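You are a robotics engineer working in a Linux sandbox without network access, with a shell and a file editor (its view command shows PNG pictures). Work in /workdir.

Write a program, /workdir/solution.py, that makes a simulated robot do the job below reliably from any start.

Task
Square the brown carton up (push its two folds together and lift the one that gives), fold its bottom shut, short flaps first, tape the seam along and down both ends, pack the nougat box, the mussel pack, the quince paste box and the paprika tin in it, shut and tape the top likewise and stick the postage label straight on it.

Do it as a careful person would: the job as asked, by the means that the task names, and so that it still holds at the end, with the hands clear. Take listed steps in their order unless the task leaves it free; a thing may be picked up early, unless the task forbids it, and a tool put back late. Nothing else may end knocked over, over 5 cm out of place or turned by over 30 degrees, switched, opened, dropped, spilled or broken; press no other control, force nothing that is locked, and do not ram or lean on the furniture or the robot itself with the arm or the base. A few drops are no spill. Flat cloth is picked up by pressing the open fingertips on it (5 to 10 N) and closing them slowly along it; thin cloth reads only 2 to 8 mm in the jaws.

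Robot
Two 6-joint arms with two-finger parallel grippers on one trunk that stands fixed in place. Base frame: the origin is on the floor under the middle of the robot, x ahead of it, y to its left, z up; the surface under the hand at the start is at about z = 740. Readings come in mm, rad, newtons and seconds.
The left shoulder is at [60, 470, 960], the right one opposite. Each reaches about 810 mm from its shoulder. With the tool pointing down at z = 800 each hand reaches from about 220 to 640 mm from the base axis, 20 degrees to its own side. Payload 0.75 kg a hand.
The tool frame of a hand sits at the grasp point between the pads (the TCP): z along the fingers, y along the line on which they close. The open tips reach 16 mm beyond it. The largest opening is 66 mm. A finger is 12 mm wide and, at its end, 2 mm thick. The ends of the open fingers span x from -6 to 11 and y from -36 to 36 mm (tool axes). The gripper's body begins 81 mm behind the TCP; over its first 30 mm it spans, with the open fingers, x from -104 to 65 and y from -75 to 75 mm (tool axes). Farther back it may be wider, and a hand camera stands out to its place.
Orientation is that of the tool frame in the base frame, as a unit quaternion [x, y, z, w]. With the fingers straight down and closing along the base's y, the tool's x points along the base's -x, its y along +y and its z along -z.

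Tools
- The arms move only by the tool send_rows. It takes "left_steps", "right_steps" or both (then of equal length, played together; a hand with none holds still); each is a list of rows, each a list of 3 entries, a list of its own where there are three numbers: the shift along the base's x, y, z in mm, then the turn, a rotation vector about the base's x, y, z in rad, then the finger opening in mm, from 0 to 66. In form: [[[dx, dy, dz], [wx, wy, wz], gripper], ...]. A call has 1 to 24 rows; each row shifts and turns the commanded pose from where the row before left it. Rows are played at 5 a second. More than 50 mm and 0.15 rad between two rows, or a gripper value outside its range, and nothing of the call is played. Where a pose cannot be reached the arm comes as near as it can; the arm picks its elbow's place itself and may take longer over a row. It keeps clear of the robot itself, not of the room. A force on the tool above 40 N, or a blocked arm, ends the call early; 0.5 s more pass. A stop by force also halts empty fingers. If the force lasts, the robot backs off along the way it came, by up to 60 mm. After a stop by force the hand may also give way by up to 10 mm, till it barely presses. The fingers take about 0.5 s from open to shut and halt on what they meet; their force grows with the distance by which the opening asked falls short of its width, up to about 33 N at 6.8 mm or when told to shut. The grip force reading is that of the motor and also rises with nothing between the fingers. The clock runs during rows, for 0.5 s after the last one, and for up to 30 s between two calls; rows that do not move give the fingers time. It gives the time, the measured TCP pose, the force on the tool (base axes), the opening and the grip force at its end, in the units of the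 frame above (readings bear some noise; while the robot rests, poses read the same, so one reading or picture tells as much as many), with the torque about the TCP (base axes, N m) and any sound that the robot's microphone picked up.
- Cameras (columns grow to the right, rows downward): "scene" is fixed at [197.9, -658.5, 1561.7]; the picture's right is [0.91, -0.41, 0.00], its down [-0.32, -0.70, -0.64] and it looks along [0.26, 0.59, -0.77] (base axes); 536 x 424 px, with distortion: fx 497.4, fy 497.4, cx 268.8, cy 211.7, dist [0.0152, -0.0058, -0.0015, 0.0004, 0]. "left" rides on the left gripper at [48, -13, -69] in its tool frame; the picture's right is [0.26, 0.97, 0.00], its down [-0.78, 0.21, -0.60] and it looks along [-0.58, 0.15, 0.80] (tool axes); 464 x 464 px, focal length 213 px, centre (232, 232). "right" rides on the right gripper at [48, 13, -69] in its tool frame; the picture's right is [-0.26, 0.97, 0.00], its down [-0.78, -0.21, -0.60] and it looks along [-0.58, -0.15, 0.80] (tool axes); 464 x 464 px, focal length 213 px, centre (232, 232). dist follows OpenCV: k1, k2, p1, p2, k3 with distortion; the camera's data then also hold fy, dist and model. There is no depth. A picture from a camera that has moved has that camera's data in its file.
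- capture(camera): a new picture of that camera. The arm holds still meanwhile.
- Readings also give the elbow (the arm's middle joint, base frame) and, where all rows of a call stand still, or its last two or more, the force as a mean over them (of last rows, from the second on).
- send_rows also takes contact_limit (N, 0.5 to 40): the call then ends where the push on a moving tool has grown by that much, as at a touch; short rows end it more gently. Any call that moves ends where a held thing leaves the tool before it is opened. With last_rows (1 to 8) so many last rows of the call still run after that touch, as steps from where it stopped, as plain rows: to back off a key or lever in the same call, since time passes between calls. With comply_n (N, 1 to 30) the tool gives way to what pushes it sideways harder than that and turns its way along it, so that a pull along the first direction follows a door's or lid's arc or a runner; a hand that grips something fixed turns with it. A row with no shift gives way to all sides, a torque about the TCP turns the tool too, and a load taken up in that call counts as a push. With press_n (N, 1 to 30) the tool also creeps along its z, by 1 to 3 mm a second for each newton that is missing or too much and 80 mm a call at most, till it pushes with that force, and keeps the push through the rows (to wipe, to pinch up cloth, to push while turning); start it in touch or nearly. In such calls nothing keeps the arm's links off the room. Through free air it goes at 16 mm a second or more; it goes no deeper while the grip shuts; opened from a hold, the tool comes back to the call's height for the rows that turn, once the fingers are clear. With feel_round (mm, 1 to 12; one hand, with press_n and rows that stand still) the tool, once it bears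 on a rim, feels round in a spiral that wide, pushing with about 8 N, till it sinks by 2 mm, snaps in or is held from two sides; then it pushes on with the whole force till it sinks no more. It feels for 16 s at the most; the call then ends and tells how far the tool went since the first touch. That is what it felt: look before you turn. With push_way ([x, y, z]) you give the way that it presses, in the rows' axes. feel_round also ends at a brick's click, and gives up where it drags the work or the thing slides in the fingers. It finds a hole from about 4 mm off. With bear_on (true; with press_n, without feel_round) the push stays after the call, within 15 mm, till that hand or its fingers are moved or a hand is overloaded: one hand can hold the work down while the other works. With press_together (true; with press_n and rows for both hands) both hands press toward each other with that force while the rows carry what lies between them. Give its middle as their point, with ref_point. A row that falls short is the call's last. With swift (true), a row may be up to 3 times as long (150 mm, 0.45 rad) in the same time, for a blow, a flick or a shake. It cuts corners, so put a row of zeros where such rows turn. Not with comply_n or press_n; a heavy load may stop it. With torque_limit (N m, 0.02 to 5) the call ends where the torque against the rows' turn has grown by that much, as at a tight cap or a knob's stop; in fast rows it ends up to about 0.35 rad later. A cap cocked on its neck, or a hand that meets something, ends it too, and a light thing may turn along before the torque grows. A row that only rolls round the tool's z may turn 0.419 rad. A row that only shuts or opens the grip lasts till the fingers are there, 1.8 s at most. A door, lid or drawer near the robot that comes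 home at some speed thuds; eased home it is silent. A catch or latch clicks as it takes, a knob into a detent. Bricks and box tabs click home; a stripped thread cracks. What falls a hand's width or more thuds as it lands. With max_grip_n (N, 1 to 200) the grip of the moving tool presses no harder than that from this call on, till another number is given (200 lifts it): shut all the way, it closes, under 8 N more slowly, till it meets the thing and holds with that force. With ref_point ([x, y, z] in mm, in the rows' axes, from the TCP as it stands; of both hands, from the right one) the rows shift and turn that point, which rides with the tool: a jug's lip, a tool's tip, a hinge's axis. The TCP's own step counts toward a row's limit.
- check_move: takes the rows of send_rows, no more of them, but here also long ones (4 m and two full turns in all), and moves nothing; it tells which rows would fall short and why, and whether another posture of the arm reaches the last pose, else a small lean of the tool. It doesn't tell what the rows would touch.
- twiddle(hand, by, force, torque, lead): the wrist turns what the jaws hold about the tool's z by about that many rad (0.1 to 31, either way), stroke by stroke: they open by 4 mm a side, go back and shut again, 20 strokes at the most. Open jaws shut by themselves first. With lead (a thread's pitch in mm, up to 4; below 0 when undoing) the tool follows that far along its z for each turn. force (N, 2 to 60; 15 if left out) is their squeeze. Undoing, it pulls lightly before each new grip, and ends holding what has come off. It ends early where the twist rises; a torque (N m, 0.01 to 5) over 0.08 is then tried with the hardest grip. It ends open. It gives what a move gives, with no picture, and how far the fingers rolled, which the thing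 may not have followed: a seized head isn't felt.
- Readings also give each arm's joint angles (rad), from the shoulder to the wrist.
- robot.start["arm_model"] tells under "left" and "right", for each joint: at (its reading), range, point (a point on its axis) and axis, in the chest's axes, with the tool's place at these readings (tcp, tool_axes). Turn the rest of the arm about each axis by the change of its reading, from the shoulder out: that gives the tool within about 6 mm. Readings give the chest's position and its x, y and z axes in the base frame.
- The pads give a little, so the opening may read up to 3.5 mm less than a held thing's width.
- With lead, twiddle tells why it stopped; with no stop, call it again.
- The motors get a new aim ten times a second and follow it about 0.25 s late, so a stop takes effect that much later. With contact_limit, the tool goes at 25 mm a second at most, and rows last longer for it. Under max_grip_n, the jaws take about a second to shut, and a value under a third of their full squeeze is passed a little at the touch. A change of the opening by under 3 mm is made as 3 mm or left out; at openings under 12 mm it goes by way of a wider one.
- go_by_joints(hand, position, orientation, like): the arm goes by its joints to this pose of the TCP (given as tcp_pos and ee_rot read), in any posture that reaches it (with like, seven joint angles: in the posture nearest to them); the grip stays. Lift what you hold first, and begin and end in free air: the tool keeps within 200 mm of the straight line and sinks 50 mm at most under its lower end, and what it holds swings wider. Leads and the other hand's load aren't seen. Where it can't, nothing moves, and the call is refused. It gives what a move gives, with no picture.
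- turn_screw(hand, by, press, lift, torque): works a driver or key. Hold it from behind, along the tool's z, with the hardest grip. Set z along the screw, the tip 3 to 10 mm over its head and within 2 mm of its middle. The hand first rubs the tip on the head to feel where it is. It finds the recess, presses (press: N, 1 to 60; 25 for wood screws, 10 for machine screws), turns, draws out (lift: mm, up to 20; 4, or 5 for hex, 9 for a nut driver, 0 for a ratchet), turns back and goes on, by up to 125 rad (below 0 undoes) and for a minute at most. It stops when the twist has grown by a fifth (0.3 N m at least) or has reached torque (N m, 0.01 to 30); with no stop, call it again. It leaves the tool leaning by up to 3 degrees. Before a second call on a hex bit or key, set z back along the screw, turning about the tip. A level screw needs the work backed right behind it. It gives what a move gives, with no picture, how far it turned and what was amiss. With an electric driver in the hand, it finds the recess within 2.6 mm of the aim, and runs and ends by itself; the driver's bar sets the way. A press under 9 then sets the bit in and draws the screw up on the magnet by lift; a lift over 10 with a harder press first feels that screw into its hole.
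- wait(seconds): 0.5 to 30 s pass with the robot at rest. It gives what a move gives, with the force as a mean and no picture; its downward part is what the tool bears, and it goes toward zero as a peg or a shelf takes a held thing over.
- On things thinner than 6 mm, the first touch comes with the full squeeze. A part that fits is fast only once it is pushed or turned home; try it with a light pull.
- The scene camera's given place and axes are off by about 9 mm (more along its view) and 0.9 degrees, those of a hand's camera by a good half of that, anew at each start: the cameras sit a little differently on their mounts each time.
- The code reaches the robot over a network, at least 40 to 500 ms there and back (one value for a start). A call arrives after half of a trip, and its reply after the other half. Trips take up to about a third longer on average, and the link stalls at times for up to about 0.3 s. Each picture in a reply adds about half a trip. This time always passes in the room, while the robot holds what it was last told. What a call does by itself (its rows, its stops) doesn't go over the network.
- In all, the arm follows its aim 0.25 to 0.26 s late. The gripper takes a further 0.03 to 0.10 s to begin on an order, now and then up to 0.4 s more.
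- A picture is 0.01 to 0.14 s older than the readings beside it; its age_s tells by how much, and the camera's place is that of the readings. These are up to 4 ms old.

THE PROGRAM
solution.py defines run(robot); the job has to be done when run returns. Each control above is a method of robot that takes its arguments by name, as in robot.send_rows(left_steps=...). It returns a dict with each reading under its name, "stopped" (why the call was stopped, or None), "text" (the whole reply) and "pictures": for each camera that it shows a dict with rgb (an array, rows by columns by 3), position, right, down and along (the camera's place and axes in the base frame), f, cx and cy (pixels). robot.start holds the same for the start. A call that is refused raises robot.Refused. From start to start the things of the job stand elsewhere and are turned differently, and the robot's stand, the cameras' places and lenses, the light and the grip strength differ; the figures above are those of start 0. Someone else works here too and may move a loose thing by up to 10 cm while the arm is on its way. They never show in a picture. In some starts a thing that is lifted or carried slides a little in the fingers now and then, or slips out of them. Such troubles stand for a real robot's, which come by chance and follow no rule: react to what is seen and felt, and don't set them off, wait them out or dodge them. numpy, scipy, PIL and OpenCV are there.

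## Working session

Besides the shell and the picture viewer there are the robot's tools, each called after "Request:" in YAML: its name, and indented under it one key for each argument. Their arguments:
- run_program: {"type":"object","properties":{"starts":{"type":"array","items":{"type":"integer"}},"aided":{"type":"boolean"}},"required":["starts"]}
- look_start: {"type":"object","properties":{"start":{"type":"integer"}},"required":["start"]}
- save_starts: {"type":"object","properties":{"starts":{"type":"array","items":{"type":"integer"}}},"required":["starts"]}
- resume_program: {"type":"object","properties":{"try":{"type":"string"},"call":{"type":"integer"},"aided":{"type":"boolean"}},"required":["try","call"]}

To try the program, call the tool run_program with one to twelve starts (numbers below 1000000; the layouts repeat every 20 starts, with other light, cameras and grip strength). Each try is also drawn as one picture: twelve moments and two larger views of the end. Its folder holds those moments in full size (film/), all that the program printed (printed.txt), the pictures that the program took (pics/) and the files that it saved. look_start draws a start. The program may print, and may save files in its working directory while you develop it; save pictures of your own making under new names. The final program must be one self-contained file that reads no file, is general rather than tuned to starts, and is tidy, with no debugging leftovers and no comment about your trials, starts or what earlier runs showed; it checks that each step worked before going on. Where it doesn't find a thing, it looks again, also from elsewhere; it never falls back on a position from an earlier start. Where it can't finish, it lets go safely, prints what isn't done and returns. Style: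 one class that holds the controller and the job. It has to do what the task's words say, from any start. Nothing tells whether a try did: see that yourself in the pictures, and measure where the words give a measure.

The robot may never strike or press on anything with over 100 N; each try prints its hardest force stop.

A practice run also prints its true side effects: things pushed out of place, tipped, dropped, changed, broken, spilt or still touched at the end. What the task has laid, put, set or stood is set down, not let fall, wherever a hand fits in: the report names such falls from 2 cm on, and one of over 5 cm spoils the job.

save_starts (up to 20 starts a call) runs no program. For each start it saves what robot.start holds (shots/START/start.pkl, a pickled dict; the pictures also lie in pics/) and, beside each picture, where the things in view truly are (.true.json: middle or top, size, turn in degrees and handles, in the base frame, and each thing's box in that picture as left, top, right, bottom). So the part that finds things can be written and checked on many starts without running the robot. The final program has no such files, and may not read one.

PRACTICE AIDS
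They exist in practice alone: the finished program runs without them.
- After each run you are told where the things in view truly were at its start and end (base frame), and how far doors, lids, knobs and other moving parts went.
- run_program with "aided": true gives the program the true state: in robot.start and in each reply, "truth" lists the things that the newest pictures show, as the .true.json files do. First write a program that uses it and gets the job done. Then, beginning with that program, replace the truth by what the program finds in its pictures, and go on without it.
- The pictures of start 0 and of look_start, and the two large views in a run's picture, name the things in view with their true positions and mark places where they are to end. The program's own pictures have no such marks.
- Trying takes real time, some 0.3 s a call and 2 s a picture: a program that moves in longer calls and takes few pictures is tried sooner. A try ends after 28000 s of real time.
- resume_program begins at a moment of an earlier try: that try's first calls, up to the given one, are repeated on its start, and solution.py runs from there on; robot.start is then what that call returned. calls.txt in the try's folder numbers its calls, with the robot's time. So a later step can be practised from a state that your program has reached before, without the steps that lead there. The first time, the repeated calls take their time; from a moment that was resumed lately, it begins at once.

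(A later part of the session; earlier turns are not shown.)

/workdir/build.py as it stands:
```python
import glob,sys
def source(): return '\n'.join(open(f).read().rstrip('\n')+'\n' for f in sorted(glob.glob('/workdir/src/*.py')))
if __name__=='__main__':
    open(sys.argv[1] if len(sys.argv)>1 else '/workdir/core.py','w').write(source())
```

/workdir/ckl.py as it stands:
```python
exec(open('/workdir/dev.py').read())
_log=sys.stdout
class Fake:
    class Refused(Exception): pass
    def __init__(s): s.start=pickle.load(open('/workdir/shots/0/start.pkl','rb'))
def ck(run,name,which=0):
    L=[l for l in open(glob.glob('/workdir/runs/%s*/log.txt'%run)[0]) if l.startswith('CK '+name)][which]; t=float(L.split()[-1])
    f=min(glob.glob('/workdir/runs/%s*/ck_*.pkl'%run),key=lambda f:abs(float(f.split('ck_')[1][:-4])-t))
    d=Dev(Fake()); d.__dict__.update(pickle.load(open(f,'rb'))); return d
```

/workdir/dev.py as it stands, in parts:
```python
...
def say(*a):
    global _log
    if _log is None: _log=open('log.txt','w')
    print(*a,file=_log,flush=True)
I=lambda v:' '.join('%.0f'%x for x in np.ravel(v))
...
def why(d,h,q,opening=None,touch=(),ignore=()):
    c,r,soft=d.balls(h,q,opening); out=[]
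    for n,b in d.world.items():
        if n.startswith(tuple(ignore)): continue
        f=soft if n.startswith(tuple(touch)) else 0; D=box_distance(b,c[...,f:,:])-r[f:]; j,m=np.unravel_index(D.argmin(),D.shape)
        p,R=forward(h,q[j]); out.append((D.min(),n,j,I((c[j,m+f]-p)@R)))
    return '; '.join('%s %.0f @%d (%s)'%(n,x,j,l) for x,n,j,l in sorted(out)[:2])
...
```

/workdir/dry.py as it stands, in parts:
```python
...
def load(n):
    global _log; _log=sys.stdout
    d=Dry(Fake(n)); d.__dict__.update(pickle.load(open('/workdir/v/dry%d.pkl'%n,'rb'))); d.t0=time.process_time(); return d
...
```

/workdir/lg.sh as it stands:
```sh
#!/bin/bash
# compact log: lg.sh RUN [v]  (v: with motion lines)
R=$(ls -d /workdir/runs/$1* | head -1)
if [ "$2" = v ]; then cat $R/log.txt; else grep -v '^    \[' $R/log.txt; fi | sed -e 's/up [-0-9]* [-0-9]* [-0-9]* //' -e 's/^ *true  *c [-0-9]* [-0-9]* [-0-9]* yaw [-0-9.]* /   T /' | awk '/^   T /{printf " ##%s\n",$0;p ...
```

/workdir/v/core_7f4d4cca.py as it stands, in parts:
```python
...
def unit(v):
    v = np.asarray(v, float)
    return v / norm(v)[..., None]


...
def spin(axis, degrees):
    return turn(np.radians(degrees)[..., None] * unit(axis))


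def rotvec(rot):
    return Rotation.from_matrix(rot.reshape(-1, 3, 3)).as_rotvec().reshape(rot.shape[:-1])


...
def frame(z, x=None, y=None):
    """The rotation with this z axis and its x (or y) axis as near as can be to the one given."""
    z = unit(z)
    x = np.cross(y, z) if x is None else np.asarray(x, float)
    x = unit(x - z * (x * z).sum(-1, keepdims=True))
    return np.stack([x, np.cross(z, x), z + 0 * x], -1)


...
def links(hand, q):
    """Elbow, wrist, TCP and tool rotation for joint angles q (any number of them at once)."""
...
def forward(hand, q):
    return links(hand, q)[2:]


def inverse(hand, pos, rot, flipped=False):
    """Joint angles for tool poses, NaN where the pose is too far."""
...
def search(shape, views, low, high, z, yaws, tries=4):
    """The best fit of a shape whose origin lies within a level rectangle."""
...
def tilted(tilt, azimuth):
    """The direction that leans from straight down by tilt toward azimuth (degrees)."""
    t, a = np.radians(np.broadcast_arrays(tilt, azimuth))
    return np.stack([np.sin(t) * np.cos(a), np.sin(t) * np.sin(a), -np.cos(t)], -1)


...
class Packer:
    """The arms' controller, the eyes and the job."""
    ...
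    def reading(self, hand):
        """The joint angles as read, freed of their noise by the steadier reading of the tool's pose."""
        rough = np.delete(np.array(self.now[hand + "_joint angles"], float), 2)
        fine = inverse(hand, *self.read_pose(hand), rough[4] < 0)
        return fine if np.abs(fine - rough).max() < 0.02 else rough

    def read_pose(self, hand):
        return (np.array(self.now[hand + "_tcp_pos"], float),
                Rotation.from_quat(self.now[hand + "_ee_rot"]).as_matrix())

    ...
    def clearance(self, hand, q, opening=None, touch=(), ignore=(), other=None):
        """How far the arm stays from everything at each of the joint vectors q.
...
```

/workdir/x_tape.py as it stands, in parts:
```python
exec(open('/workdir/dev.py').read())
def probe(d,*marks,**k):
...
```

Request:
resume_program:
  try: "104_start142"
  call: 180
  aided: true

```text
start 142: the program ran to its end; ended at 565 s after 85 calls; force stops 0; side effects: none; picture: runs/110_start142/film.png
truly, at the start (base frame, mm): brown carton middle [450.0, -105.0, 742.0], turned -74.0 degrees; nougat box middle [337.0, 97.0, 759.0], turned -7.0 degrees; brown carton inside top [410.0, -117.0, 816.0], turned -74.0 degrees; mussel pack middle [335.0, 184.0, 762.0], turned -12.0 degrees; quince paste box middle [474.0, 263.0, 766.0], turned -13.0 degrees; paprika tin middle [456.0, 145.0, 781.0], turned -3.0 degrees; postage label middle [353.0, 297.0, 823.0], turned -9.0 degrees; parcel board middle [391.0, 215.0, 744.0], turned -9.0 degrees; label feeder middle [357.0, 323.0, 785.0], turned -9.0 degrees; brown carton left bottom flap middle [363.0, -96.0, 748.0], turned to 0.0 degrees (shut 90.0, open 0.0); brown carton front bottom flap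 middle [369.0, -128.0, 742.0], turned to 0.0 degrees (shut 90.0, open 0.0); brown carton left wall middle [441.0, -74.0, 748.0], turned to 2.0 degrees (shut 90.0, open 0.0); brown carton left top flap middle [519.0, -51.0, 748.0], turned to 0.0 degrees (shut 90.0, open 0.0); brown carton back bottom flap middle [409.0, -268.0, 751.0], turned to 0.0 degrees (shut 90.0, open 0.0); brown carton front top flap middle [532.0, -81.0, 742.0], turned to 0.0 degrees (shut 90.0, open 0.0); brown carton back wall middle [490.0, -244.0, 751.0], turned to 178.0 degrees (shut 90.0, open 0.0)
truly, at the end (base frame, mm): brown carton middle [333.0, -205.0, 861.0], turned -23.0 degrees; nougat box middle [337.0, 97.0, 759.0], turned -7.0 degrees; brown carton inside top [361.0, -137.0, 904.0], turned -23.0 degrees; mussel pack middle [335.0, 184.0, 762.0], turned -12.0 degrees; quince paste box middle [474.0, 263.0, 766.0], turned -13.0 degrees; paprika tin middle [456.0, 145.0, 781.0], turned -3.0 degrees; postage label middle [353.0, 297.0, 823.0], turned -9.0 degrees; brown carton left bottom flap middle [299.0, -113.0, 905.0], turned to 91.1 degrees (shut 90.0, open 0.0); brown carton left wall middle [266.0, -97.0, 861.0], turned to 87.4 degrees (shut 90.0, open 0.0); brown carton front bottom flap middle [347.0, -171.0, 909.0], turned to 90.3 degrees (shut 90.0, open 0.0); brown carton back bottom flap middle [382.0, -105.0, 909.0], turned to 90.4 degrees (shut 90.0, open 0.0); brown carton left top flap middle [266.0, -97.0, 780.0], turned to -0.2 degrees (shut 90.0, open 0.0); brown carton back wall middle [396.0, -71.0, 861.0], turned to 92.6 degrees (shut 90.0, open 0.0); brown carton right bottom flap middle [430.0, -164.0, 905.0], turned to 91.0 degrees (shut 90.0, open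 0.0); brown carton front top flap middle [333.0, -205.0, 776.0], turned to 1.3 degrees (shut 90.0, open 0.0); brown carton back top flap middle [396.0, -71.0, 776.0], turned to 0.2 degrees (shut 90.0, open 0.0)
truly, parts that move: brown carton left bottom flap turns from 90 (shut) to 0 (open) degrees: 0 at the start, 0 to 92.5 on the way, 91.1 at the end; brown carton front bottom flap turns from 90 (shut) to 0 (open) degrees: 0 at the start, 0 to 90.4 on the way, 90.3 at the end; brown carton left wall turns from 90 (shut) to 0 (open) degrees: 2 at the start, 2 to 87.4 on the way, 87.4 at the end; brown carton left top flap turns from 90 (shut) to 0 (open) degrees: 0 at the start, -0.2 to 0 on the way, -0.2 at the end; brown carton back bottom flap turns from 90 (shut) to 0 (open) degrees: 0 at the start, -1.4 to 90.4 on the way, 90.4 at the end; brown carton front top flap turns from 90 (shut) to 0 (open) degrees: 0 at the start, 0 to 1.5 on the way, 1.3 at the end; brown carton back wall turns from 90 (shut) to 0 (open) degrees: 178 at the start, 92.6 to 178 on the way, 92.6 at the end; brown carton right bottom flap turns from 90 (shut) to 0 (open) degrees: 89.4 at the start, 89.4 to 91.1 on the way, 91 at the end
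```

```bash
cd /workdir; W=150 ./lg.sh 110 v | grep -e roll -e cover -e FAIL -e Trace -e Error
```

```text
    [214] roll 139 -49 0    enc 133 -6 -63 gap 22.0 | true 133 4 -67 lean -1 tilt 93 G 22 
    [218] roll 89 -41 0     enc 102 -5 -46 gap 23.2 | true 120 6 -52 lean 7 tilt 94 G 22 
    [219] roll 89 16 2      enc 97 -7 9 gap 23.2 R
    [220] roll 87 24 4      enc 91 -4 19 gap 23.2 R
    [221] roll 87 30 4      enc 81 -3 28 gap 22.0 
    [222] roll 82 30 6      enc 76 -3 21 gap 22.0 R
    [223] roll 81 9 8       enc 76 1 16 gap 22.0 
    [225] roll 30 9 15      enc 33 -1 15 gap 21.7 | true 35 6 11 lean 17 tilt 93 G 21 R
    [230] roll -91 9 58     enc -94 -5 -3 gap 23.6 | true -79 11 11 lean 63 tilt 89 G 22 RRRR
    [232] roll -118 9 61    enc -121 -3 -3 gap 23.2 | true -109 12 10 lean 65 tilt 90 G 22 
    [234] roll -127 22 61   enc -132 -5 7 gap 22.4 | true -137 6 -2 lean 56 tilt 90 G 22 R
    [236] roll -127 21 61   enc -133 -5 7 gap 22.4 | true -139 3 -5 lean 55 tilt 90 G 22 
    [238] roll -101 21 61   enc -112 -4 5 gap 22.8 | true -121 1 -9 lean 54 tilt 91 G 22 R
    [240] roll -99 11 61    enc -110 -3 -6 gap 22.8 | true -122 1 -23 lean 53 tilt 91 G 22 R
    [241] roll -144 -30 40  enc -149 -5 -43 gap 23.2 
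   tape cover [1. 1. 1. 1.]
CK roll_over  call 265 t 565
```

```bash
cd /workdir; for n in 145 150 156; do echo "#### $n"; W=190 ./lg.sh 104_start$n | grep -v 'fit 0' | head -44; done
```

```text
#### 145
== looking over the table t 0
   flat e 0.61 c 0.65 c 347 -304 743 yaw -93.9 th 0 fl 0 0 0 0 | 0 0 0 0 | true c 353 -301 746 yaw -93.9 up 0 0 100 th 2 fl 0 0 0 0 | 0 0 0 0
frame: yaw -0.4 shift at centre -4 -0 -1 res ['-1 -0 -0', '-1 -1 -0', '1 -0 -0', '1 -0 -0', '0 -0 -0', '-0 0 -0', '0 2 3'] edge 196 []
offsets [array([ 0.79, -0.03,  0.06, -1.2 ,  0.17, -0.11]), array([-0.83,  0.39, -0.12,  1.44,  1.75,  1.08])] c 347 -304 743 yaw -93.9 th 0 fl 0 0 0 0 | 0 0 0 0
== squaring the carton up t 115
  place 365 -305 87 strain 11.1 now 347 -304 86 strain 15.5 (16 s)
CK drag 365 -305 call 55 t 146
   flat e 0.60 c 0.57 c 362 -302 743 yaw -92.3 th 0 fl 0 0 0 0 | 0 0 0 0 | true c 362 -302 746 yaw -93.0 up 0 -0 100 th 2 fl -0 0 0 0 | 0 0 0 0
CK open_up  call 76 t 174
CK stand_up  call 109 t 226
  [115] STOPPED stopped in row 11 (right hand): the held thing left the tool; the commanded pose is now the measured one
  FAILED stand_up  : stopped in row 11 (right hand): the held thing left the tool; the commanded pose is now the measured one @ follow:956 < glide:975 < trace:979 < stand_up:1852
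CK stand_up  call 134 t 260
   tight right plan_stand stand 5 @1 (14 64 -91); table 66 @1 (4 23 15)
  [137] ! right hand out of reach, appro row 8 (row 8: the arm would meet the robot's body; short by 22.0 mm and 0.07 rad)
  [138] ! right hand out of reach, appro row 1 (row 1: the arm would meet the robot's body; short by 22.0 mm and 0.122 rad)
  [139] ! right hand out of reach, appro row 1 (row 1: the arm would meet the robot's body; short by 23.0 mm and 0.122 rad)
  FAILED stand_up  : the right hand fell short @ follow:956 < pass_through:1188 < travel:1203 < begin:1219
  [143] ! right hand out of reach, appro row 2 (row 2: the arm would meet the robot's body; short by 5.0 mm and 0.14 rad)
  [144] ! right hand out of reach, appro row 1 (row 1: the arm would meet the robot's body; short by 5.0 mm and 0.14 rad)
  [145] ! right hand out of reach, appro row 1 (row 1: the arm would meet the robot's body; short by 6.0 mm and 0.14 rad)
CK stand_up  call 157 t 288
  [158] ! right hand out of reach, appro row 6 (row 6: the arm would meet the robot's body; short by 17.0 mm and 0.122 rad)
  [159] ! right hand out of reach, appro row 1 (row 1: the arm would meet the robot's body; short by 20.0 mm and 0.14 rad)
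  [160] ! right hand out of reach, appro row 1 (row 1: the arm would meet the robot's body; short by 16.0 mm and 0.14 rad)
  FAILED stand_up  : the right hand fell short @ follow:956 < pass_through:1188 < travel:1203 < begin:1219
  [164] ! right hand out of reach, appro row 1 (row 1: the arm would meet the robot's body; short by 7.0 mm and 0.105 rad)
  [165] ! right hand out of reach, appro row 1 (row 1: the arm would meet the robot's body; short by 7.0 mm and 0.122 rad)
  [166] ! right hand out of reach, appro row 1 (row 1: the arm would meet the robot's body; short by 7.0 mm and 0.122 rad)
CK stand_up  call 178 t 311
  [179] ! right hand out of reach, appro row 5 (row 5: the arm would meet the robot's body; short by 7.0 mm and 0.052 rad)
  [180] ! right hand out of reach, appro row 1 (row 1: the arm would meet the robot's body; short by 7.0 mm and 0.07 rad)
  [181] ! right hand out of reach, appro row 1 (row 1: the arm would meet the robot's body; short by 7.0 mm and 0.07 rad)
  FAILED stand_up  : the right hand fell short @ follow:956 < pass_through:1188 < travel:1203 < begin:1219
  [185] ! right hand out of reach, appro row 1 (row 1: the arm would meet the robot's body; short by 7.0 mm and 0.122 rad)
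  [186] ! right hand out of reach, appro row 1 (row 1: the arm would meet the robot's body; short by 7.0 mm and 0.122 rad)
  [187] ! right hand out of reach, appro row 1 (row 1: the arm would meet the robot's body; short by 7.0 mm and 0.122 rad)
CK stand_up  call 199 t 333
  [200] ! right hand out of reach, appro row 5 (row 5: the arm would meet the robot's body; short by 6.0 mm and 0.035 rad)
  [201] ! right hand out of reach, appro row 1 (row 1: the arm would meet the robot's body; short by 7.0 mm and 0.07 rad)
  [202] ! right hand out of reach, appro row 1 (row 1: the arm would meet the robot's body; short by 9.0 mm and 0.07 rad)
  FAILED stand_up  : the right hand fell short @ follow:956 < pass_through:1188 < travel:1203 < begin:1219
  [206] ! right hand out of reach, appro row 1 (row 1: the arm would meet the robot's body; short by 7.0 mm and 0.122 rad)
  [207] ! right hand out of reach, appro row 1 (row 1: the arm would meet the robot's body; short by 7.0 mm and 0.122 rad)
#### 150
== looking over the table t 0
   flat e 0.59 c 0.66 c 356 -372 742 yaw -72.0 th 0 fl 0 0 0 0 | 0 0 0 0 | true c 351 -374 746 yaw -72.7 up 0 0 100 th 2 fl 0 0 0 0 | 0 0 0 0
frame: yaw 0.8 shift at centre 1 5 -2 res ['1 -1 0', '-0 -1 0', '1 -1 0', '0 -1 0', '-1 -1 0', '-0 2 0', '-0 3 3'] edge 206 []
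offsets [array([-0.1 , -0.27,  0.96, -1.91,  0.13, -2.28]), array([ 0.04,  0.22,  0.04,  2.21, -1.81, -4.98])] c 356 -372 742 yaw -72.0 th 0 fl 0 0 0 0 | 0 0 0 0
== squaring the carton up t 130
  place 350 -345 -81 strain 11.9 now 356 -372 -72 strain inf (12 s)
CK drag 350 -345 call 55 t 162
   flat e 0.52 c 0.54 c 358 -366 742 yaw -75.0 th 0 fl 0 0 0 0 | 0 0 0 0 | true c 356 -366 744 yaw -74.3 up 0 0 100 th 2 fl 0 0 0 0 | 0 0 0 0
CK drag 350 -345 call 76 t 194
   flat e 0.54 c 0.52 c 346 -342 742 yaw -78.8 th 0 fl 0 0 0 0 | 0 0 0 0 | true c 346 -342 744 yaw -78.4 up 0 -0 100 th 2 fl -0 0 0 0 | 0 0 0 0
CK open_up  call 96 t 225
CK stand_up  call 130 t 288
  FAILED stand_up  : the flap was missed @ pinch_flap:1504 < stand_up:1853
CK stand_up  call 159 t 330
  [165] STOPPED stopped in row 11 (right hand): the held thing left the tool; the commanded pose is now the measured one
  FAILED stand_up  : stopped in row 11 (right hand): the held thing left the tool; the commanded pose is now the measured one @ follow:956 < glide:975 < trace:979 < stand_up:1852
CK stand_up  call 184 t 370
   no option right plan_stand stand 0 @1 (16 34 -40); table 56 @1 (-4 23 15)
  FAILED stand_up  : the right hand cannot get there @ choose:1095 < plan_stand:1841 < stand_up:1849
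CK stand_up  call 200 t 392
   tight right plan_stand stand 1 @1 (16 34 -40); table 56 @1 (-4 23 15)
  [205] ! right hand out of reach, appro row 2 (row 2: the arm would meet the robot's body; short by 9.0 mm and 0.0 rad)
  FAILED stand_up  : the right hand fell short @ follow:956 < glide:975 < trace:979 < stand_up:1851
CK stand_up  call 223 t 430
   tight right plan_stand stand 1 @1 (16 34 -40); table 56 @1 (-4 23 15)
  [224] ! right hand out of reach, appro row 12 (row 12: the arm would meet the robot's body; short by 6.0 mm and 0.035 rad)
  [231] ! right hand out of reach, appro row 2 (row 2: the arm would meet the robot's body; short by 9.0 mm and 0.0 rad)
  FAILED stand_up  : the right hand fell short @ follow:956 < glide:975 < trace:979 < stand_up:1851
CK stand_up  call 249 t 471
end t 471 calls 249
#### 156
== looking over the table t 0
   flat e 0.63 c 0.64 c 473 -333 743 yaw -100.0 th 0 fl 0 0 0 0 | 0 0 0 0 | true c 467 -332 746 yaw -100.2 up 0 -0 100 th 2 fl 0 0 0 0 | 0 0 0 0
frame: yaw 0.4 shift at centre 4 1 -1 res ['0 -0 0', '-0 -0 0', '0 0 0', '0 0 0', '0 -1 0', '1 -1 0', '-1 2 3'] edge 255 []
offsets [array([-1.5 ,  0.17, -0.44,  2.87,  1.6 ,  0.66]), array([ 1.14,  0.22,  0.07, -2.62, -1.85,  0.77])] c 473 -333 743 yaw -100.0 th 0 fl 0 0 0 0 | 0 0 0 0
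== squaring the carton up t 130
  place 414 -306 -71 strain 5.4 now 473 -333 80 strain inf (11 s)
CK drag 414 -306 call 55 t 162
   flat e 0.60 c 0.52 c 415 -306 743 yaw -99.5 th 0 fl 0 0 0 0 | 0 0 0 0 | true c 415 -305 745 yaw -100.1 up 0 -0 100 th 2 fl 0 0 0 0 | 0 0 0 0
CK drag 414 -306 call 71 t 187
  [83] ! left hand out of reach, approa row 9 (row 9: the arm would meet the robot's body; short by 3.0 mm and 0.0 rad)
  FAILED drag 414 -306 : the left hand fell short @ follow:956 < glide:975 < trace:979 < drag:1685
   flat e 0.59 c 0.50 c 415 -305 743 yaw -84.7 th 0 fl 0 0 0 0 | 0 0 0 0 | true c 415 -305 745 yaw -84.5 up 0 -0 100 th 2 fl -0 -0 0 0 | 0 -0 0 0
CK drag 414 -306 call 92 t 219
  [105] ! left hand out of reach, approa row 6 (row 6: the arm would meet the robot's body; short by 5.0 mm and 0.0 rad)
  FAILED drag 414 -306 : the left hand fell short @ follow:956 < glide:975 < trace:979 < drag:1685
   flat e 0.60 c 0.53 c 411 -302 743 yaw -75.6 th 0 fl 0 0 0 0 | 0 0 0 0 | true c 411 -300 745 yaw -75.9 up 0 -0 100 th 2 fl -0 -0 0 0 | 0 -0 0 0
CK open_up  call 114 t 254
  place 419 -303 -68 strain 4.6 now 365 -257 -76 strain inf (12 s)
CK drag 419 -303 call 156 t 343
  [169] ! left hand out of reach, approa row 3 (row 3: the arm would meet the robot's body; short by 5.0 mm and 0.0 rad)
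  FAILED drag 419 -303 : the left hand fell short @ follow:956 < glide:975 < trace:979 < drag:1684
   flat e 0.65 c 0.51 c 366 -258 743 yaw -76.0 th 0 fl 0 0 0 0 | 0 0 0 0 | true c 366 -258 745 yaw -75.9 up 0 -0 100 th 2 fl 1 0 -1 -1 | 1 -0 0 -1
CK drag 419 -303 call 177 t 376
  [186] ! left hand out of reach, approa row 2 (row 2: the arm would meet the robot's body; short by 6.0 mm and 0.0 rad)
  FAILED drag 419 -303 : the left hand fell short @ follow:956 < glide:975 < trace:979 < drag:1682
   flat e 0.65 c 0.51 c 366 -258 743 yaw -76.0 th 0 fl 0 0 0 0 | 0 0 0 0 | true c 366 -258 745 yaw -75.9 up 0 -0 100 th 2 fl 1 0 -1 -1 | 1 -0 0 -1
CK drag 419 -303 call 194 t 401
  [202] ! left hand out of reach, approa row 3 (row 3: the arm would meet the robot's body; short by 10.0 mm and 0.0 rad)
  FAILED drag 419 -303 : the left hand fell short @ follow:956 < glide:975 < trace:979 < drag:1682
   flat e 0.65 c 0.51 c 365 -257 743 yaw -76.6 th 0 fl 0 0 0 0 | 0 0 0 0 | true c 365 -258 745 yaw -76.6 up 0 -0 100 th 2 fl 1 0 -1 -1 | 1 -0 0 -1
CK drag 419 -303 call 210 t 424
end t 424 calls 210
```

```bash
cd /workdir; cat > solution.py <<'E'
exec(open('/workdir/dev.py').read())
def run(robot):
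    d=Packer(robot); down=frame(-Z,x=-X)
    def probe(h,poses):
        p,R=d.read_pose(h); rows=[]
        for q,S in poses:
            rows.append([(q-p).tolist(),rotvec(S@R.T).tolist(),0.]); p,R=q,S
        try: r=robot.check_move(**{h+'_steps':rows})
        except robot.Refused as e: return 'refused %s'%e
        return r['text'].replace('\n',' ')[:330]
    for h,y in (('right',-250),('right',-100),('left',100),('right',-620)):
        say(h,y,'top',probe(h,[(vec(130,y,1000),down),(vec(130,y,700),down)]))
        say(h,y,'front',probe(h,[(vec(350,y,1000),down),(vec(350,y,770),down),(vec(100,y,770),down)]))
E
```

```text
(no output)
```

Request:
run_program:
  starts: [145,156]
  aided: true

```text
start 145: the program ran to its end; ended at 0 s after 8 calls; force stops 0; side effects: none; picture: runs/111_start145/film.png
truly, at the start (base frame, mm): brown carton middle [358.0, -229.0, 742.0], turned -94.0 degrees; nougat box middle [448.0, 209.0, 759.0], turned 174.0 degrees; brown carton inside top [316.0, -226.0, 816.0], turned -94.0 degrees; mussel pack middle [452.0, 122.0, 762.0], turned 169.0 degrees; quince paste box middle [315.0, 40.0, 766.0], turned 168.0 degrees; paprika tin middle [331.0, 159.0, 781.0], turned 178.0 degrees; postage label middle [437.0, 8.0, 823.0], turned 172.0 degrees; brown carton front top flap middle [443.0, -235.0, 742.0], turned to 0.0 degrees (shut 90.0, open 0.0); brown carton left top flap middle [441.0, -202.0, 748.0], turned to 0.0 degrees (shut 90.0, open 0.0); brown carton back top flap middle [433.0, -379.0, 751.0], turned to 0.0 degrees (shut 90.0, open 0.0); brown carton left wall middle [360.0, -196.0, 748.0], turned to 2.0 degrees (shut 90.0, open 0.0); brown carton back wall middle [348.0, -374.0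, 751.0], turned to 178.0 degrees (shut 90.0, open 0.0); brown carton left bottom flap middle [279.0, -191.0, 748.0], turned to 0.0 degrees (shut 90.0, open 0.0); brown carton front bottom flap middle [273.0, -223.0, 742.0], turned to 0.0 degrees (shut 90.0, open 0.0); brown carton back bottom flap middle [263.0, -368.0, 751.0], turned to 0.0 degrees (shut 90.0, open 0.0); label feeder middle [433.0, -17.0, 785.0], turned 172.0 degrees
truly, at the end (base frame, mm): brown carton middle [358.0, -229.0, 742.0], turned -94.0 degrees; nougat box middle [448.0, 209.0, 759.0], turned 174.0 degrees; brown carton inside top [316.0, -226.0, 816.0], turned -94.0 degrees; mussel pack middle [452.0, 122.0, 762.0], turned 169.0 degrees; quince paste box middle [315.0, 40.0, 766.0], turned 168.0 degrees; paprika tin middle [331.0, 159.0, 781.0], turned 178.0 degrees; postage label middle [437.0, 8.0, 823.0], turned 172.0 degrees; brown carton front top flap middle [443.0, -235.0, 742.0], turned to 0.0 degrees (shut 90.0, open 0.0); brown carton left top flap middle [441.0, -202.0, 748.0], turned to 0.0 degrees (shut 90.0, open 0.0); brown carton back top flap middle [433.0, -379.0, 751.0], turned to 0.0 degrees (shut 90.0, open 0.0); brown carton left wall middle [360.0, -196.0, 748.0], turned to 2.0 degrees (shut 90.0, open 0.0); brown carton back wall middle [348.0, -374.0, 751.0], turned to 178.0 degrees (shut 90.0, open 0.0); brown carton left bottom flap middle [279.0, -191.0, 748.0], turned to 0.0 degrees (shut 90.0, open 0.0); brown carton front bottom flap middle [273.0, -223.0, 742.0], turned to 0.0 degrees (shut 90.0, open 0.0); brown carton back bottom flap middle [263.0, -368.0, 751.0], turned to 0.0 degrees (shut 90.0, open 0.0); label feeder middle [433.0, -17.0, 785.0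], turned 172.0 degrees
truly, parts that move: brown carton front top flap turns from 90 (shut) to 0 (open) degrees: 0 at the start, 0 to 0 on the way, 0 at the end; brown carton left top flap turns from 90 (shut) to 0 (open) degrees: 0 at the start, 0 to 0 on the way, 0 at the end; brown carton back top flap turns from 90 (shut) to 0 (open) degrees: 0 at the start, 0 to 0 on the way, 0 at the end; brown carton left wall turns from 90 (shut) to 0 (open) degrees: 2 at the start, 2 to 2 on the way, 2 at the end; brown carton back wall turns from 90 (shut) to 0 (open) degrees: 178 at the start, 178 to 178 on the way, 178 at the end; brown carton left bottom flap turns from 90 (shut) to 0 (open) degrees: 0 at the start, 0 to 0 on the way, 0 at the end; brown carton front bottom flap turns from 90 (shut) to 0 (open) degrees: 0 at the start, 0 to 0 on the way, 0 at the end; brown carton back bottom flap turns from 90 (shut) to 0 (open) degrees: 0 at the start, 0 to 0 on the way, 0 at the end

start 156: the program ran to its end; ended at 2 s after 8 calls; force stops 0; side effects: none; picture: runs/111_start156/film.png
truly, at the start (base frame, mm): brown carton middle [479.0, -261.0, 742.0], turned -100.0 degrees; nougat box middle [578.0, 4.0, 759.0], turned 89.0 degrees; brown carton inside top [438.0, -253.0, 816.0], turned -100.0 degrees; mussel pack middle [492.0, -6.0, 762.0], turned 84.0 degrees; quince paste box middle [399.0, 124.0, 766.0], turned 83.0 degrees; paprika tin middle [519.0, 118.0, 781.0], turned 93.0 degrees; postage label middle [377.0, 0.0, 823.0], turned 87.0 degrees; label feeder middle [351.0, 2.0, 785.0], turned 87.0 degrees; brown carton left bottom flap middle [405.0, -214.0, 748.0], turned to 0.0 degrees (shut 90.0, open 0.0);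 brown carton front bottom flap middle [396.0, -246.0, 742.0], turned to 0.0 degrees (shut 90.0, open 0.0); brown carton left wall middle [485.0, -229.0, 748.0], turned to 2.0 degrees (shut 90.0, open 0.0); brown carton back bottom flap middle [370.0, -388.0, 751.0], turned to 0.0 degrees (shut 90.0, open 0.0); brown carton back wall middle [454.0, -404.0, 751.0], turned to 178.0 degrees (shut 90.0, open 0.0); brown carton left top flap middle [565.0, -243.0, 748.0], turned to 0.0 degrees (shut 90.0, open 0.0); brown carton front top flap middle [563.0, -276.0, 742.0], turned to 0.0 degrees (shut 90.0, open 0.0); parcel board middle [455.0, 46.0, 744.0], turned 87.0 degrees
truly, at the end (base frame, mm): brown carton middle [479.0, -261.0, 742.0], turned -100.0 degrees; nougat box middle [578.0, 4.0, 759.0], turned 89.0 degrees; brown carton inside top [438.0, -253.0, 816.0], turned -100.0 degrees; mussel pack middle [492.0, -6.0, 762.0], turned 84.0 degrees; quince paste box middle [399.0, 124.0, 766.0], turned 83.0 degrees; paprika tin middle [519.0, 118.0, 781.0], turned 93.0 degrees; postage label middle [377.0, 0.0, 823.0], turned 87.0 degrees; label feeder middle [351.0, 2.0, 785.0], turned 87.0 degrees; brown carton left bottom flap middle [405.0, -214.0, 748.0], turned to 0.0 degrees (shut 90.0, open 0.0); brown carton front bottom flap middle [396.0, -246.0, 742.0], turned to 0.0 degrees (shut 90.0, open 0.0); brown carton left wall middle [485.0, -229.0, 748.0], turned to 2.0 degrees (shut 90.0, open 0.0); brown carton back bottom flap middle [370.0, -388.0, 751.0], turned to 0.0 degrees (shut 90.0, open 0.0); brown carton back wall middle [454.0, -404.0, 751.0], turned to 178.0 degrees (shut 90.0, open 0.0); brown carton left top flap middle [565.0, -243.0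, 748.0], turned to 0.0 degrees (shut 90.0, open 0.0); brown carton front top flap middle [563.0, -276.0, 742.0], turned to 0.0 degrees (shut 90.0, open 0.0); parcel board middle [455.0, 46.0, 744.0], turned 87.0 degrees
truly, parts that move: brown carton left bottom flap turns from 90 (shut) to 0 (open) degrees: 0 at the start, 0 to 0 on the way, 0 at the end; brown carton front bottom flap turns from 90 (shut) to 0 (open) degrees: 0 at the start, 0 to 0 on the way, 0 at the end; brown carton left wall turns from 90 (shut) to 0 (open) degrees: 2 at the start, 2 to 2 on the way, 2 at the end; brown carton back bottom flap turns from 90 (shut) to 0 (open) degrees: 0 at the start, 0 to 0 on the way, 0 at the end; brown carton back wall turns from 90 (shut) to 0 (open) degrees: 178 at the start, 178 to 178 on the way, 178 at the end; brown carton left top flap turns from 90 (shut) to 0 (open) degrees: 0 at the start, 0 to 0 on the way, 0 at the end; brown carton front top flap turns from 90 (shut) to 0 (open) degrees: 0 at the start, 0 to 0 on the way, 0 at the end
```

```bash
cd /workdir; cat runs/111_start145/log.txt; cat runs/111_start156/log.txt | cut -c1-200 | head -4
```

```text
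right -250 top right hand would fall short: row 2 (row 2: the arm would meet the robot's body; short by 147.0 mm and 0.0 rad; no clear posture reaches the last pose from here)
right -250 front right hand would fall short: row 3 (row 3: the arm would meet the robot's body; short by 106.0 mm and 0.0 rad; no clear posture reaches the last pose from here)
right -100 top right hand would fall short: row 2 (row 2: the arm would meet the robot's body; short by 147.0 mm and 0.0 rad; no clear posture reaches the last pose from here)
right -100 front right hand would fall short: row 3 (row 3: the arm would meet the robot's body; short by 106.0 mm and 0.0 rad; no clear posture reaches the last pose from here)
left 100 top left hand would fall short: row 2 (row 2: the arm would meet the robot's body; short by 145.0 mm and 0.0 rad; no clear posture reaches the last pose from here)
left 100 front left hand would fall short: row 3 (row 3: the arm would meet the robot's body; short by 106.0 mm and 0.0 rad; no clear posture reaches the last pose from here)
right -620 top right hand would fall short: row 2 (row 2: the arm would meet the robot's body; short by 142.0 mm and 0.0 rad; no clear posture reaches the last pose from here)
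right -620 front right hand would fall short: row 3 (row 3: the arm would meet the robot's body; short by 108.0 mm and 0.0 rad; no clear posture reaches the last pose from here)
right -250 top right hand would fall short: row 2 (row 2: the arm would meet the robot's body; short by 147.0 mm and 0.0 rad; no clear posture reaches the last pose from here)
right -250 front right hand would fall short: row 3 (row 3: the arm would meet the robot's body; short by 108.0 mm and 0.0 rad; no clear posture reaches the last pose from here)
right -100 top right hand would fall short: row 2 (row 2: the arm would meet the robot's body; short by 147.0 mm and 0.0 rad; no clear posture reaches the last pose from here)
right -100 front right hand would fall short: row 3 (row 3: the arm would meet the robot's body; short by 108.0 mm and 0.0 rad; no clear posture reaches the last pose from here)
```

```bash
cd /workdir; cat > solution.py <<'E'
exec(open('/workdir/dev.py').read())
import re
def run(robot):
    d=Packer(robot); rng=np.random.default_rng(1); out=[]; t0=time.time()
    d.world['ped']=box((60,-470,900),(150,150,260),corner=75); d.world['ped2']=box((60,470,900),(150,150,260),corner=75)
    while len(out)<700 and time.time()-t0<330:
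        h='right' if rng.random()<.75 else 'left'; s=SIDE[h]; op=rng.choice([0.,44.,66.])
        p=vec(rng.uniform(100,420),-s*rng.uniform(-150,650),rng.uniform(745,1080)); R=frame(tilted(rng.uniform(0,110),rng.uniform(0,360)),x=-Z)@spin(Z,rng.uniform(0,360))
        way=unit(vec(rng.uniform(0,1),rng.uniform(-.3,.3),rng.uniform(0,1))); P=p+np.linspace(160,0,9)[:,None]*way
        q=inverse(h,P,np.broadcast_to(R,(9,3,3)))
        if np.isnan(q).any() or (np.minimum(q-LOW,HIGH-q)<.1).any() or (q[:,4]<.2).any() or np.abs(np.diff(q,axis=0)).max()>.6: continue
        room=d.clearance(h,q,op,ignore=('arm',))
        if room[0]<45 or room[-1]>0: continue
        path=np.linspace(d.reading(h),q[0],12)[1:]
        if d.clearance(h,path,op).min()<25 or (path[:,4]<.2).any(): continue
        a,A=d.read_pose(h); rows=[]
        for b,B in list(zip(*forward(h,path)))+[(p,R)]:
            rows.append([(b-a).tolist(),rotvec(B@A.T).tolist(),float(op)]); a,A=b,B
        try: r=robot.check_move(**{h+'_steps':rows})['text']
        except robot.Refused as e: r='refused %s'%e
        out.append((h,op,p,R,way,r))
    pickle.dump(out,open('probe.pkl','wb')); say(len(out))
E
```

```text
(no output)
```

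Request:
run_program:
  starts: [145]

```text
start 145: the program ran to its end; ended at 46 s after 700 calls; force stops 0; side effects: none; picture: runs/112_start145/film.png
truly, at the start (base frame, mm): brown carton middle [358.0, -229.0, 742.0], turned -94.0 degrees; nougat box middle [448.0, 209.0, 759.0], turned 174.0 degrees; brown carton inside top [316.0, -226.0, 816.0], turned -94.0 degrees; mussel pack middle [452.0, 122.0, 762.0], turned 169.0 degrees; quince paste box middle [315.0, 40.0, 766.0], turned 168.0 degrees; paprika tin middle [331.0, 159.0, 781.0], turned 178.0 degrees; postage label middle [437.0, 8.0, 823.0], turned 172.0 degrees; brown carton front top flap middle [443.0, -235.0, 742.0], turned to 0.0 degrees (shut 90.0, open 0.0); brown carton left top flap middle [441.0, -202.0, 748.0], turned to 0.0 degrees (shut 90.0, open 0.0); brown carton back top flap middle [433.0, -379.0, 751.0], turned to 0.0 degrees (shut 90.0, open 0.0); brown carton left wall middle [360.0, -196.0, 748.0], turned to 2.0 degrees (shut 90.0, open 0.0); brown carton back wall middle [348.0, -374.0, 751.0], turned to 178.0 degrees (shut 90.0, open 0.0); brown carton left bottom flap middle [279.0, -191.0, 748.0], turned to 0.0 degrees (shut 90.0, open 0.0); brown carton front bottom flap middle [273.0, -223.0, 742.0], turned to 0.0 degrees (shut 90.0, open 0.0); brown carton back bottom flap middle [263.0, -368.0, 751.0], turned to 0.0 degrees (shut 90.0, open 0.0); label feeder middle [433.0, -17.0, 785.0], turned 172.0 degrees
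truly, at the end (base frame, mm): brown carton middle [358.0, -229.0, 742.0], turned -94.0 degrees; nougat box middle [448.0, 209.0, 759.0], turned 174.0 degrees; brown carton inside top [316.0, -226.0, 816.0], turned -94.0 degrees; mussel pack middle [452.0, 122.0, 762.0], turned 169.0 degrees; quince paste box middle [315.0, 40.0, 766.0], turned 168.0 degrees; paprika tin middle [331.0, 159.0, 781.0], turned 178.0 degrees; postage label middle [437.0, 8.0, 823.0], turned 172.0 degrees; brown carton front top flap middle [443.0, -235.0, 742.0], turned to 0.0 degrees (shut 90.0, open 0.0); brown carton left top flap middle [441.0, -202.0, 748.0], turned to 0.0 degrees (shut 90.0, open 0.0); brown carton back top flap middle [433.0, -379.0, 751.0], turned to 0.0 degrees (shut 90.0, open 0.0); brown carton left wall middle [360.0, -196.0, 748.0], turned to 2.0 degrees (shut 90.0, open 0.0); brown carton back wall middle [348.0, -374.0, 751.0], turned to 178.0 degrees (shut 90.0, open 0.0); brown carton left bottom flap middle [279.0, -191.0, 748.0], turned to 0.0 degrees (shut 90.0, open 0.0); brown carton front bottom flap middle [273.0, -223.0, 742.0], turned to 0.0 degrees (shut 90.0, open 0.0); brown carton back bottom flap middle [263.0, -368.0, 751.0], turned to 0.0 degrees (shut 90.0, open 0.0); label feeder middle [433.0, -17.0, 785.0], turned 172.0 degrees
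truly, parts that move: brown carton front top flap turns from 90 (shut) to 0 (open) degrees: 0 at the start, 0 to 0 on the way, 0 at the end; brown carton left top flap turns from 90 (shut) to 0 (open) degrees: 0 at the start, 0 to 0 on the way, 0 at the end; brown carton back top flap turns from 90 (shut) to 0 (open) degrees: 0 at the start, 0 to 0 on the way, 0 at the end; brown carton left wall turns from 90 (shut) to 0 (open) degrees: 2 at the start, 2 to 2 on the way, 2 at the end; brown carton back wall turns from 90 (shut) to 0 (open) degrees: 178 at the start, 178 to 178 on the way, 178 at the end; brown carton left bottom flap turns from 90 (shut) to 0 (open) degrees: 0 at the start, 0 to 0 on the way, 0 at the end; brown carton front bottom flap turns from 90 (shut) to 0 (open) degrees: 0 at the start, 0 to 0 on the way, 0 at the end; brown carton back bottom flap turns from 90 (shut) to 0 (open) degrees: 0 at the start, 0 to 0 on the way, 0 at the end
```

```bash
cd /workdir; export OMP_NUM_THREADS=1; cat > t18.py <<'E'
exec(open('/workdir/ckl.py').read())
import re,collections
out=pickle.load(open(glob.glob('/workdir/runs/112*/probe.pkl')[0],'rb')); d=Packer(Fake()); C=collections.Counter(); B=[]
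for h,op,p,R,way,r in out:
    m=re.search(r'row (\d+): ([^;]*); short by ([\d.]+) mm and ([\d.]+)',r); C[(m[1]=='12',m[2]) if m else r[:50]]+=1
    if m and m[1]=='12' and 'body' in m[2]: B.append((h,op,p+float(m[3])*way,R,float(m[3])))
print(C)
def rooms(world):
    d.world=world; res=[]
    for h,op,p,R,s in B:
        q=inverse(h,p,R); res.append((d.clearance(h,q[None],op,ignore=('arm',))[0],h,op,p,R,s,q))
    return res
if __name__=='__main__':
    res=rooms({"stand": box((0, 0, 730), (350, 1400, 200))})
    print(np.percentile([r[0] for r in res],[0,5,25,50,75,90,95,99,100]))
    for r in sorted(res,key=lambda r:-r[0])[::4][:45]: print('%.0f'%r[0],r[1],r[2],I(r[3]),'z',I(r[4][:,2]*10),'wrist',I(links(r[1],r[6])[1]),why(d,r[1],r[6][None],r[2]))
E
python3 t18.py
```

```text
Counter({(True, "the arm would meet the robot's body"): 527, 'every row is in reach': 173})
[-45.88 -15.24  -2.28   2.92  15.47  47.17  60.    60.    60.  ]
60 right 44.0 190 -552 1002 z 5 -7 -5 wrist 95 -408 1104 stand 134 @0 (-95 15 -107)
60 right 0.0 154 -474 949 z 0 -2 -10 wrist 150 -428 1143 stand 102 @0 (4 -1 15)
60 right 44.0 198 -442 995 z 2 9 3 wrist 149 -627 939 stand 66 @0 (14 -64 -91)
60 right 66.0 218 -466 915 z 6 -1 -8 wrist 100 -445 1075 stand 68 @0 (-4 34 15)
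60 right 0.0 205 -471 1006 z 7 -5 -4 wrist 55 -372 1093 stand 145 @0 (14 64 -91)
60 right 44.0 137 -356 1021 z 9 3 -4 wrist -33 -410 1110 stand 159 @0 (-24 64 -91)
60 right 0.0 150 -514 959 z 4 1 -9 wrist 76 -538 1142 stand 112 @0 (4 1 15)
60 right 0.0 180 -454 908 z -1 -1 -10 wrist 202 -443 1106 stand 62 @0 (-4 -1 15)
60 right 44.0 206 -469 1027 z 8 -3 -5 wrist 46 -417 1134 stand 177 @0 (6 -25 6)
60 right 44.0 235 -404 918 z 8 -2 -6 wrist 75 -371 1033 stand 79 @0 (51 13 -84)
60 right 0.0 111 -474 987 z 0 -1 -10 wrist 102 -458 1185 stand 140 @0 (4 1 15)
60 right 0.0 195 -498 1041 z 5 -9 -1 wrist 101 -322 1055 stand 137 @0 (-24 64 -91)
54 right 0.0 173 -550 899 z 1 -6 -8 wrist 156 -435 1062 stand 54 @0 (4 1 15)
47 right 66.0 191 -363 905 z -2 8 -5 wrist 238 -527 1008 stand 47 @0 (-95 15 -107)
44 right 44.0 213 -449 915 z 1 10 -3 wrist 194 -640 971 stand 44 @0 (14 64 -91)
41 right 66.0 140 -344 910 z -6 7 -5 wrist 255 -478 1002 stand 41 @0 (4 34 15)
39 right 44.0 200 -534 940 z 0 -10 1 wrist 194 -336 919 stand 39 @0 (51 13 -84)
37 left 44.0 209 649 964 z 10 -1 2 wrist 13 662 929 stand 37 @0 (-95 -15 -133)
35 left 44.0 179 435 886 z -7 4 -6 wrist 322 365 1008 stand 35 @0 (4 23 15)
33 right 66.0 182 -427 895 z -7 4 -6 wrist 317 -509 1017 stand 33 @0 (-4 -34 15)
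31 right 0.0 221 -287 825 z 1 -0 -10 wrist 205 -282 1024 stand 31 @0 (13 9 -27)
29 left 66.0 275 515 902 z 5 9 -2 wrist 178 345 941 stand 29 @0 (14 64 -91)
28 right 0.0 238 -282 806 z 2 -0 -10 wrist 205 -276 1003 stand 28 @0 (16 12 -40)
28 left 0.0 267 472 801 z 2 -2 -10 wrist 219 506 992 stand 28 @0 (-24 64 -91)
27 left 0.0 221 234 804 z -2 -1 -10 wrist 260 260 999 stand 27 @0 (16 -12 -40)
25 right 44.0 234 -361 841 z 0 9 -4 wrist 226 -540 930 stand 25 @0 (51 13 -84)
22 right 0.0 184 -196 861 z -8 4 -4 wrist 347 -284 935 stand 22 @0 (4 1 15)
21 right 0.0 256 -477 798 z 2 -3 -9 wrist 212 -417 983 stand 21 @0 (-95 15 -107)
19 right 0.0 155 -228 863 z -7 -1 -7 wrist 288 -211 1011 stand 19 @0 (4 -1 15)
18 left 44.0 243 138 778 z 0 1 -10 wrist 242 120 976 stand 18 @0 (16 34 -40)
18 right 0.0 144 -106 862 z 8 -0 -6 wrist -11 -98 987 stand 18 @0 (-4 -1 15)
17 left 0.0 319 511 860 z 9 -2 -3 wrist 136 557 925 stand 17 @0 (-95 15 -133)
16 left 0.0 251 12 777 z 2 0 -10 wrist 218 4 974 stand 16 @0 (14 64 -91)
15 right 44.0 228 -84 787 z -2 3 -9 wrist 275 -151 969 stand 15 @0 (16 34 -40)
15 left 66.0 298 479 922 z 3 9 2 wrist 233 294 886 stand 15 @0 (-95 15 -133)
14 left 44.0 218 242 792 z -5 7 -5 wrist 313 96 889 stand 14 @0 (-4 -23 15)
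13 right 44.0 217 -156 803 z -6 -4 -7 wrist 336 -73 941 stand 13 @0 (4 -23 15)
12 left 44.0 216 -50 803 z -5 -6 -7 wrist 314 64 935 stand 12 @0 (-4 -23 15)
12 right 0.0 201 -14 827 z -8 6 1 wrist 356 -137 804 stand 12 @0 (-4 -1 15)
11 left 66.0 225 589 846 z -1 8 -6 wrist 241 429 965 stand 11 @0 (13 -42 -27)
11 right 0.0 302 19 809 z 1 10 -2 wrist 283 -176 849 stand 11 @0 (-95 -15 -133)
10 right 44.0 214 -581 798 z -6 1 -8 wrist 336 -608 954 stand 10 @0 (4 23 15)
10 right 0.0 131 -256 972 z -2 9 3 wrist 174 -441 912 stand 10 @0 (-95 15 -133)
10 left 0.0 127 162 873 z -9 -3 0 wrist 315 228 864 stand 10 @0 (-16 -12 -40)
9 right 0.0 107 -314 856 z 3 1 -10 wrist 50 -333 1046 stand 9 @0 (4 -1 15)
```

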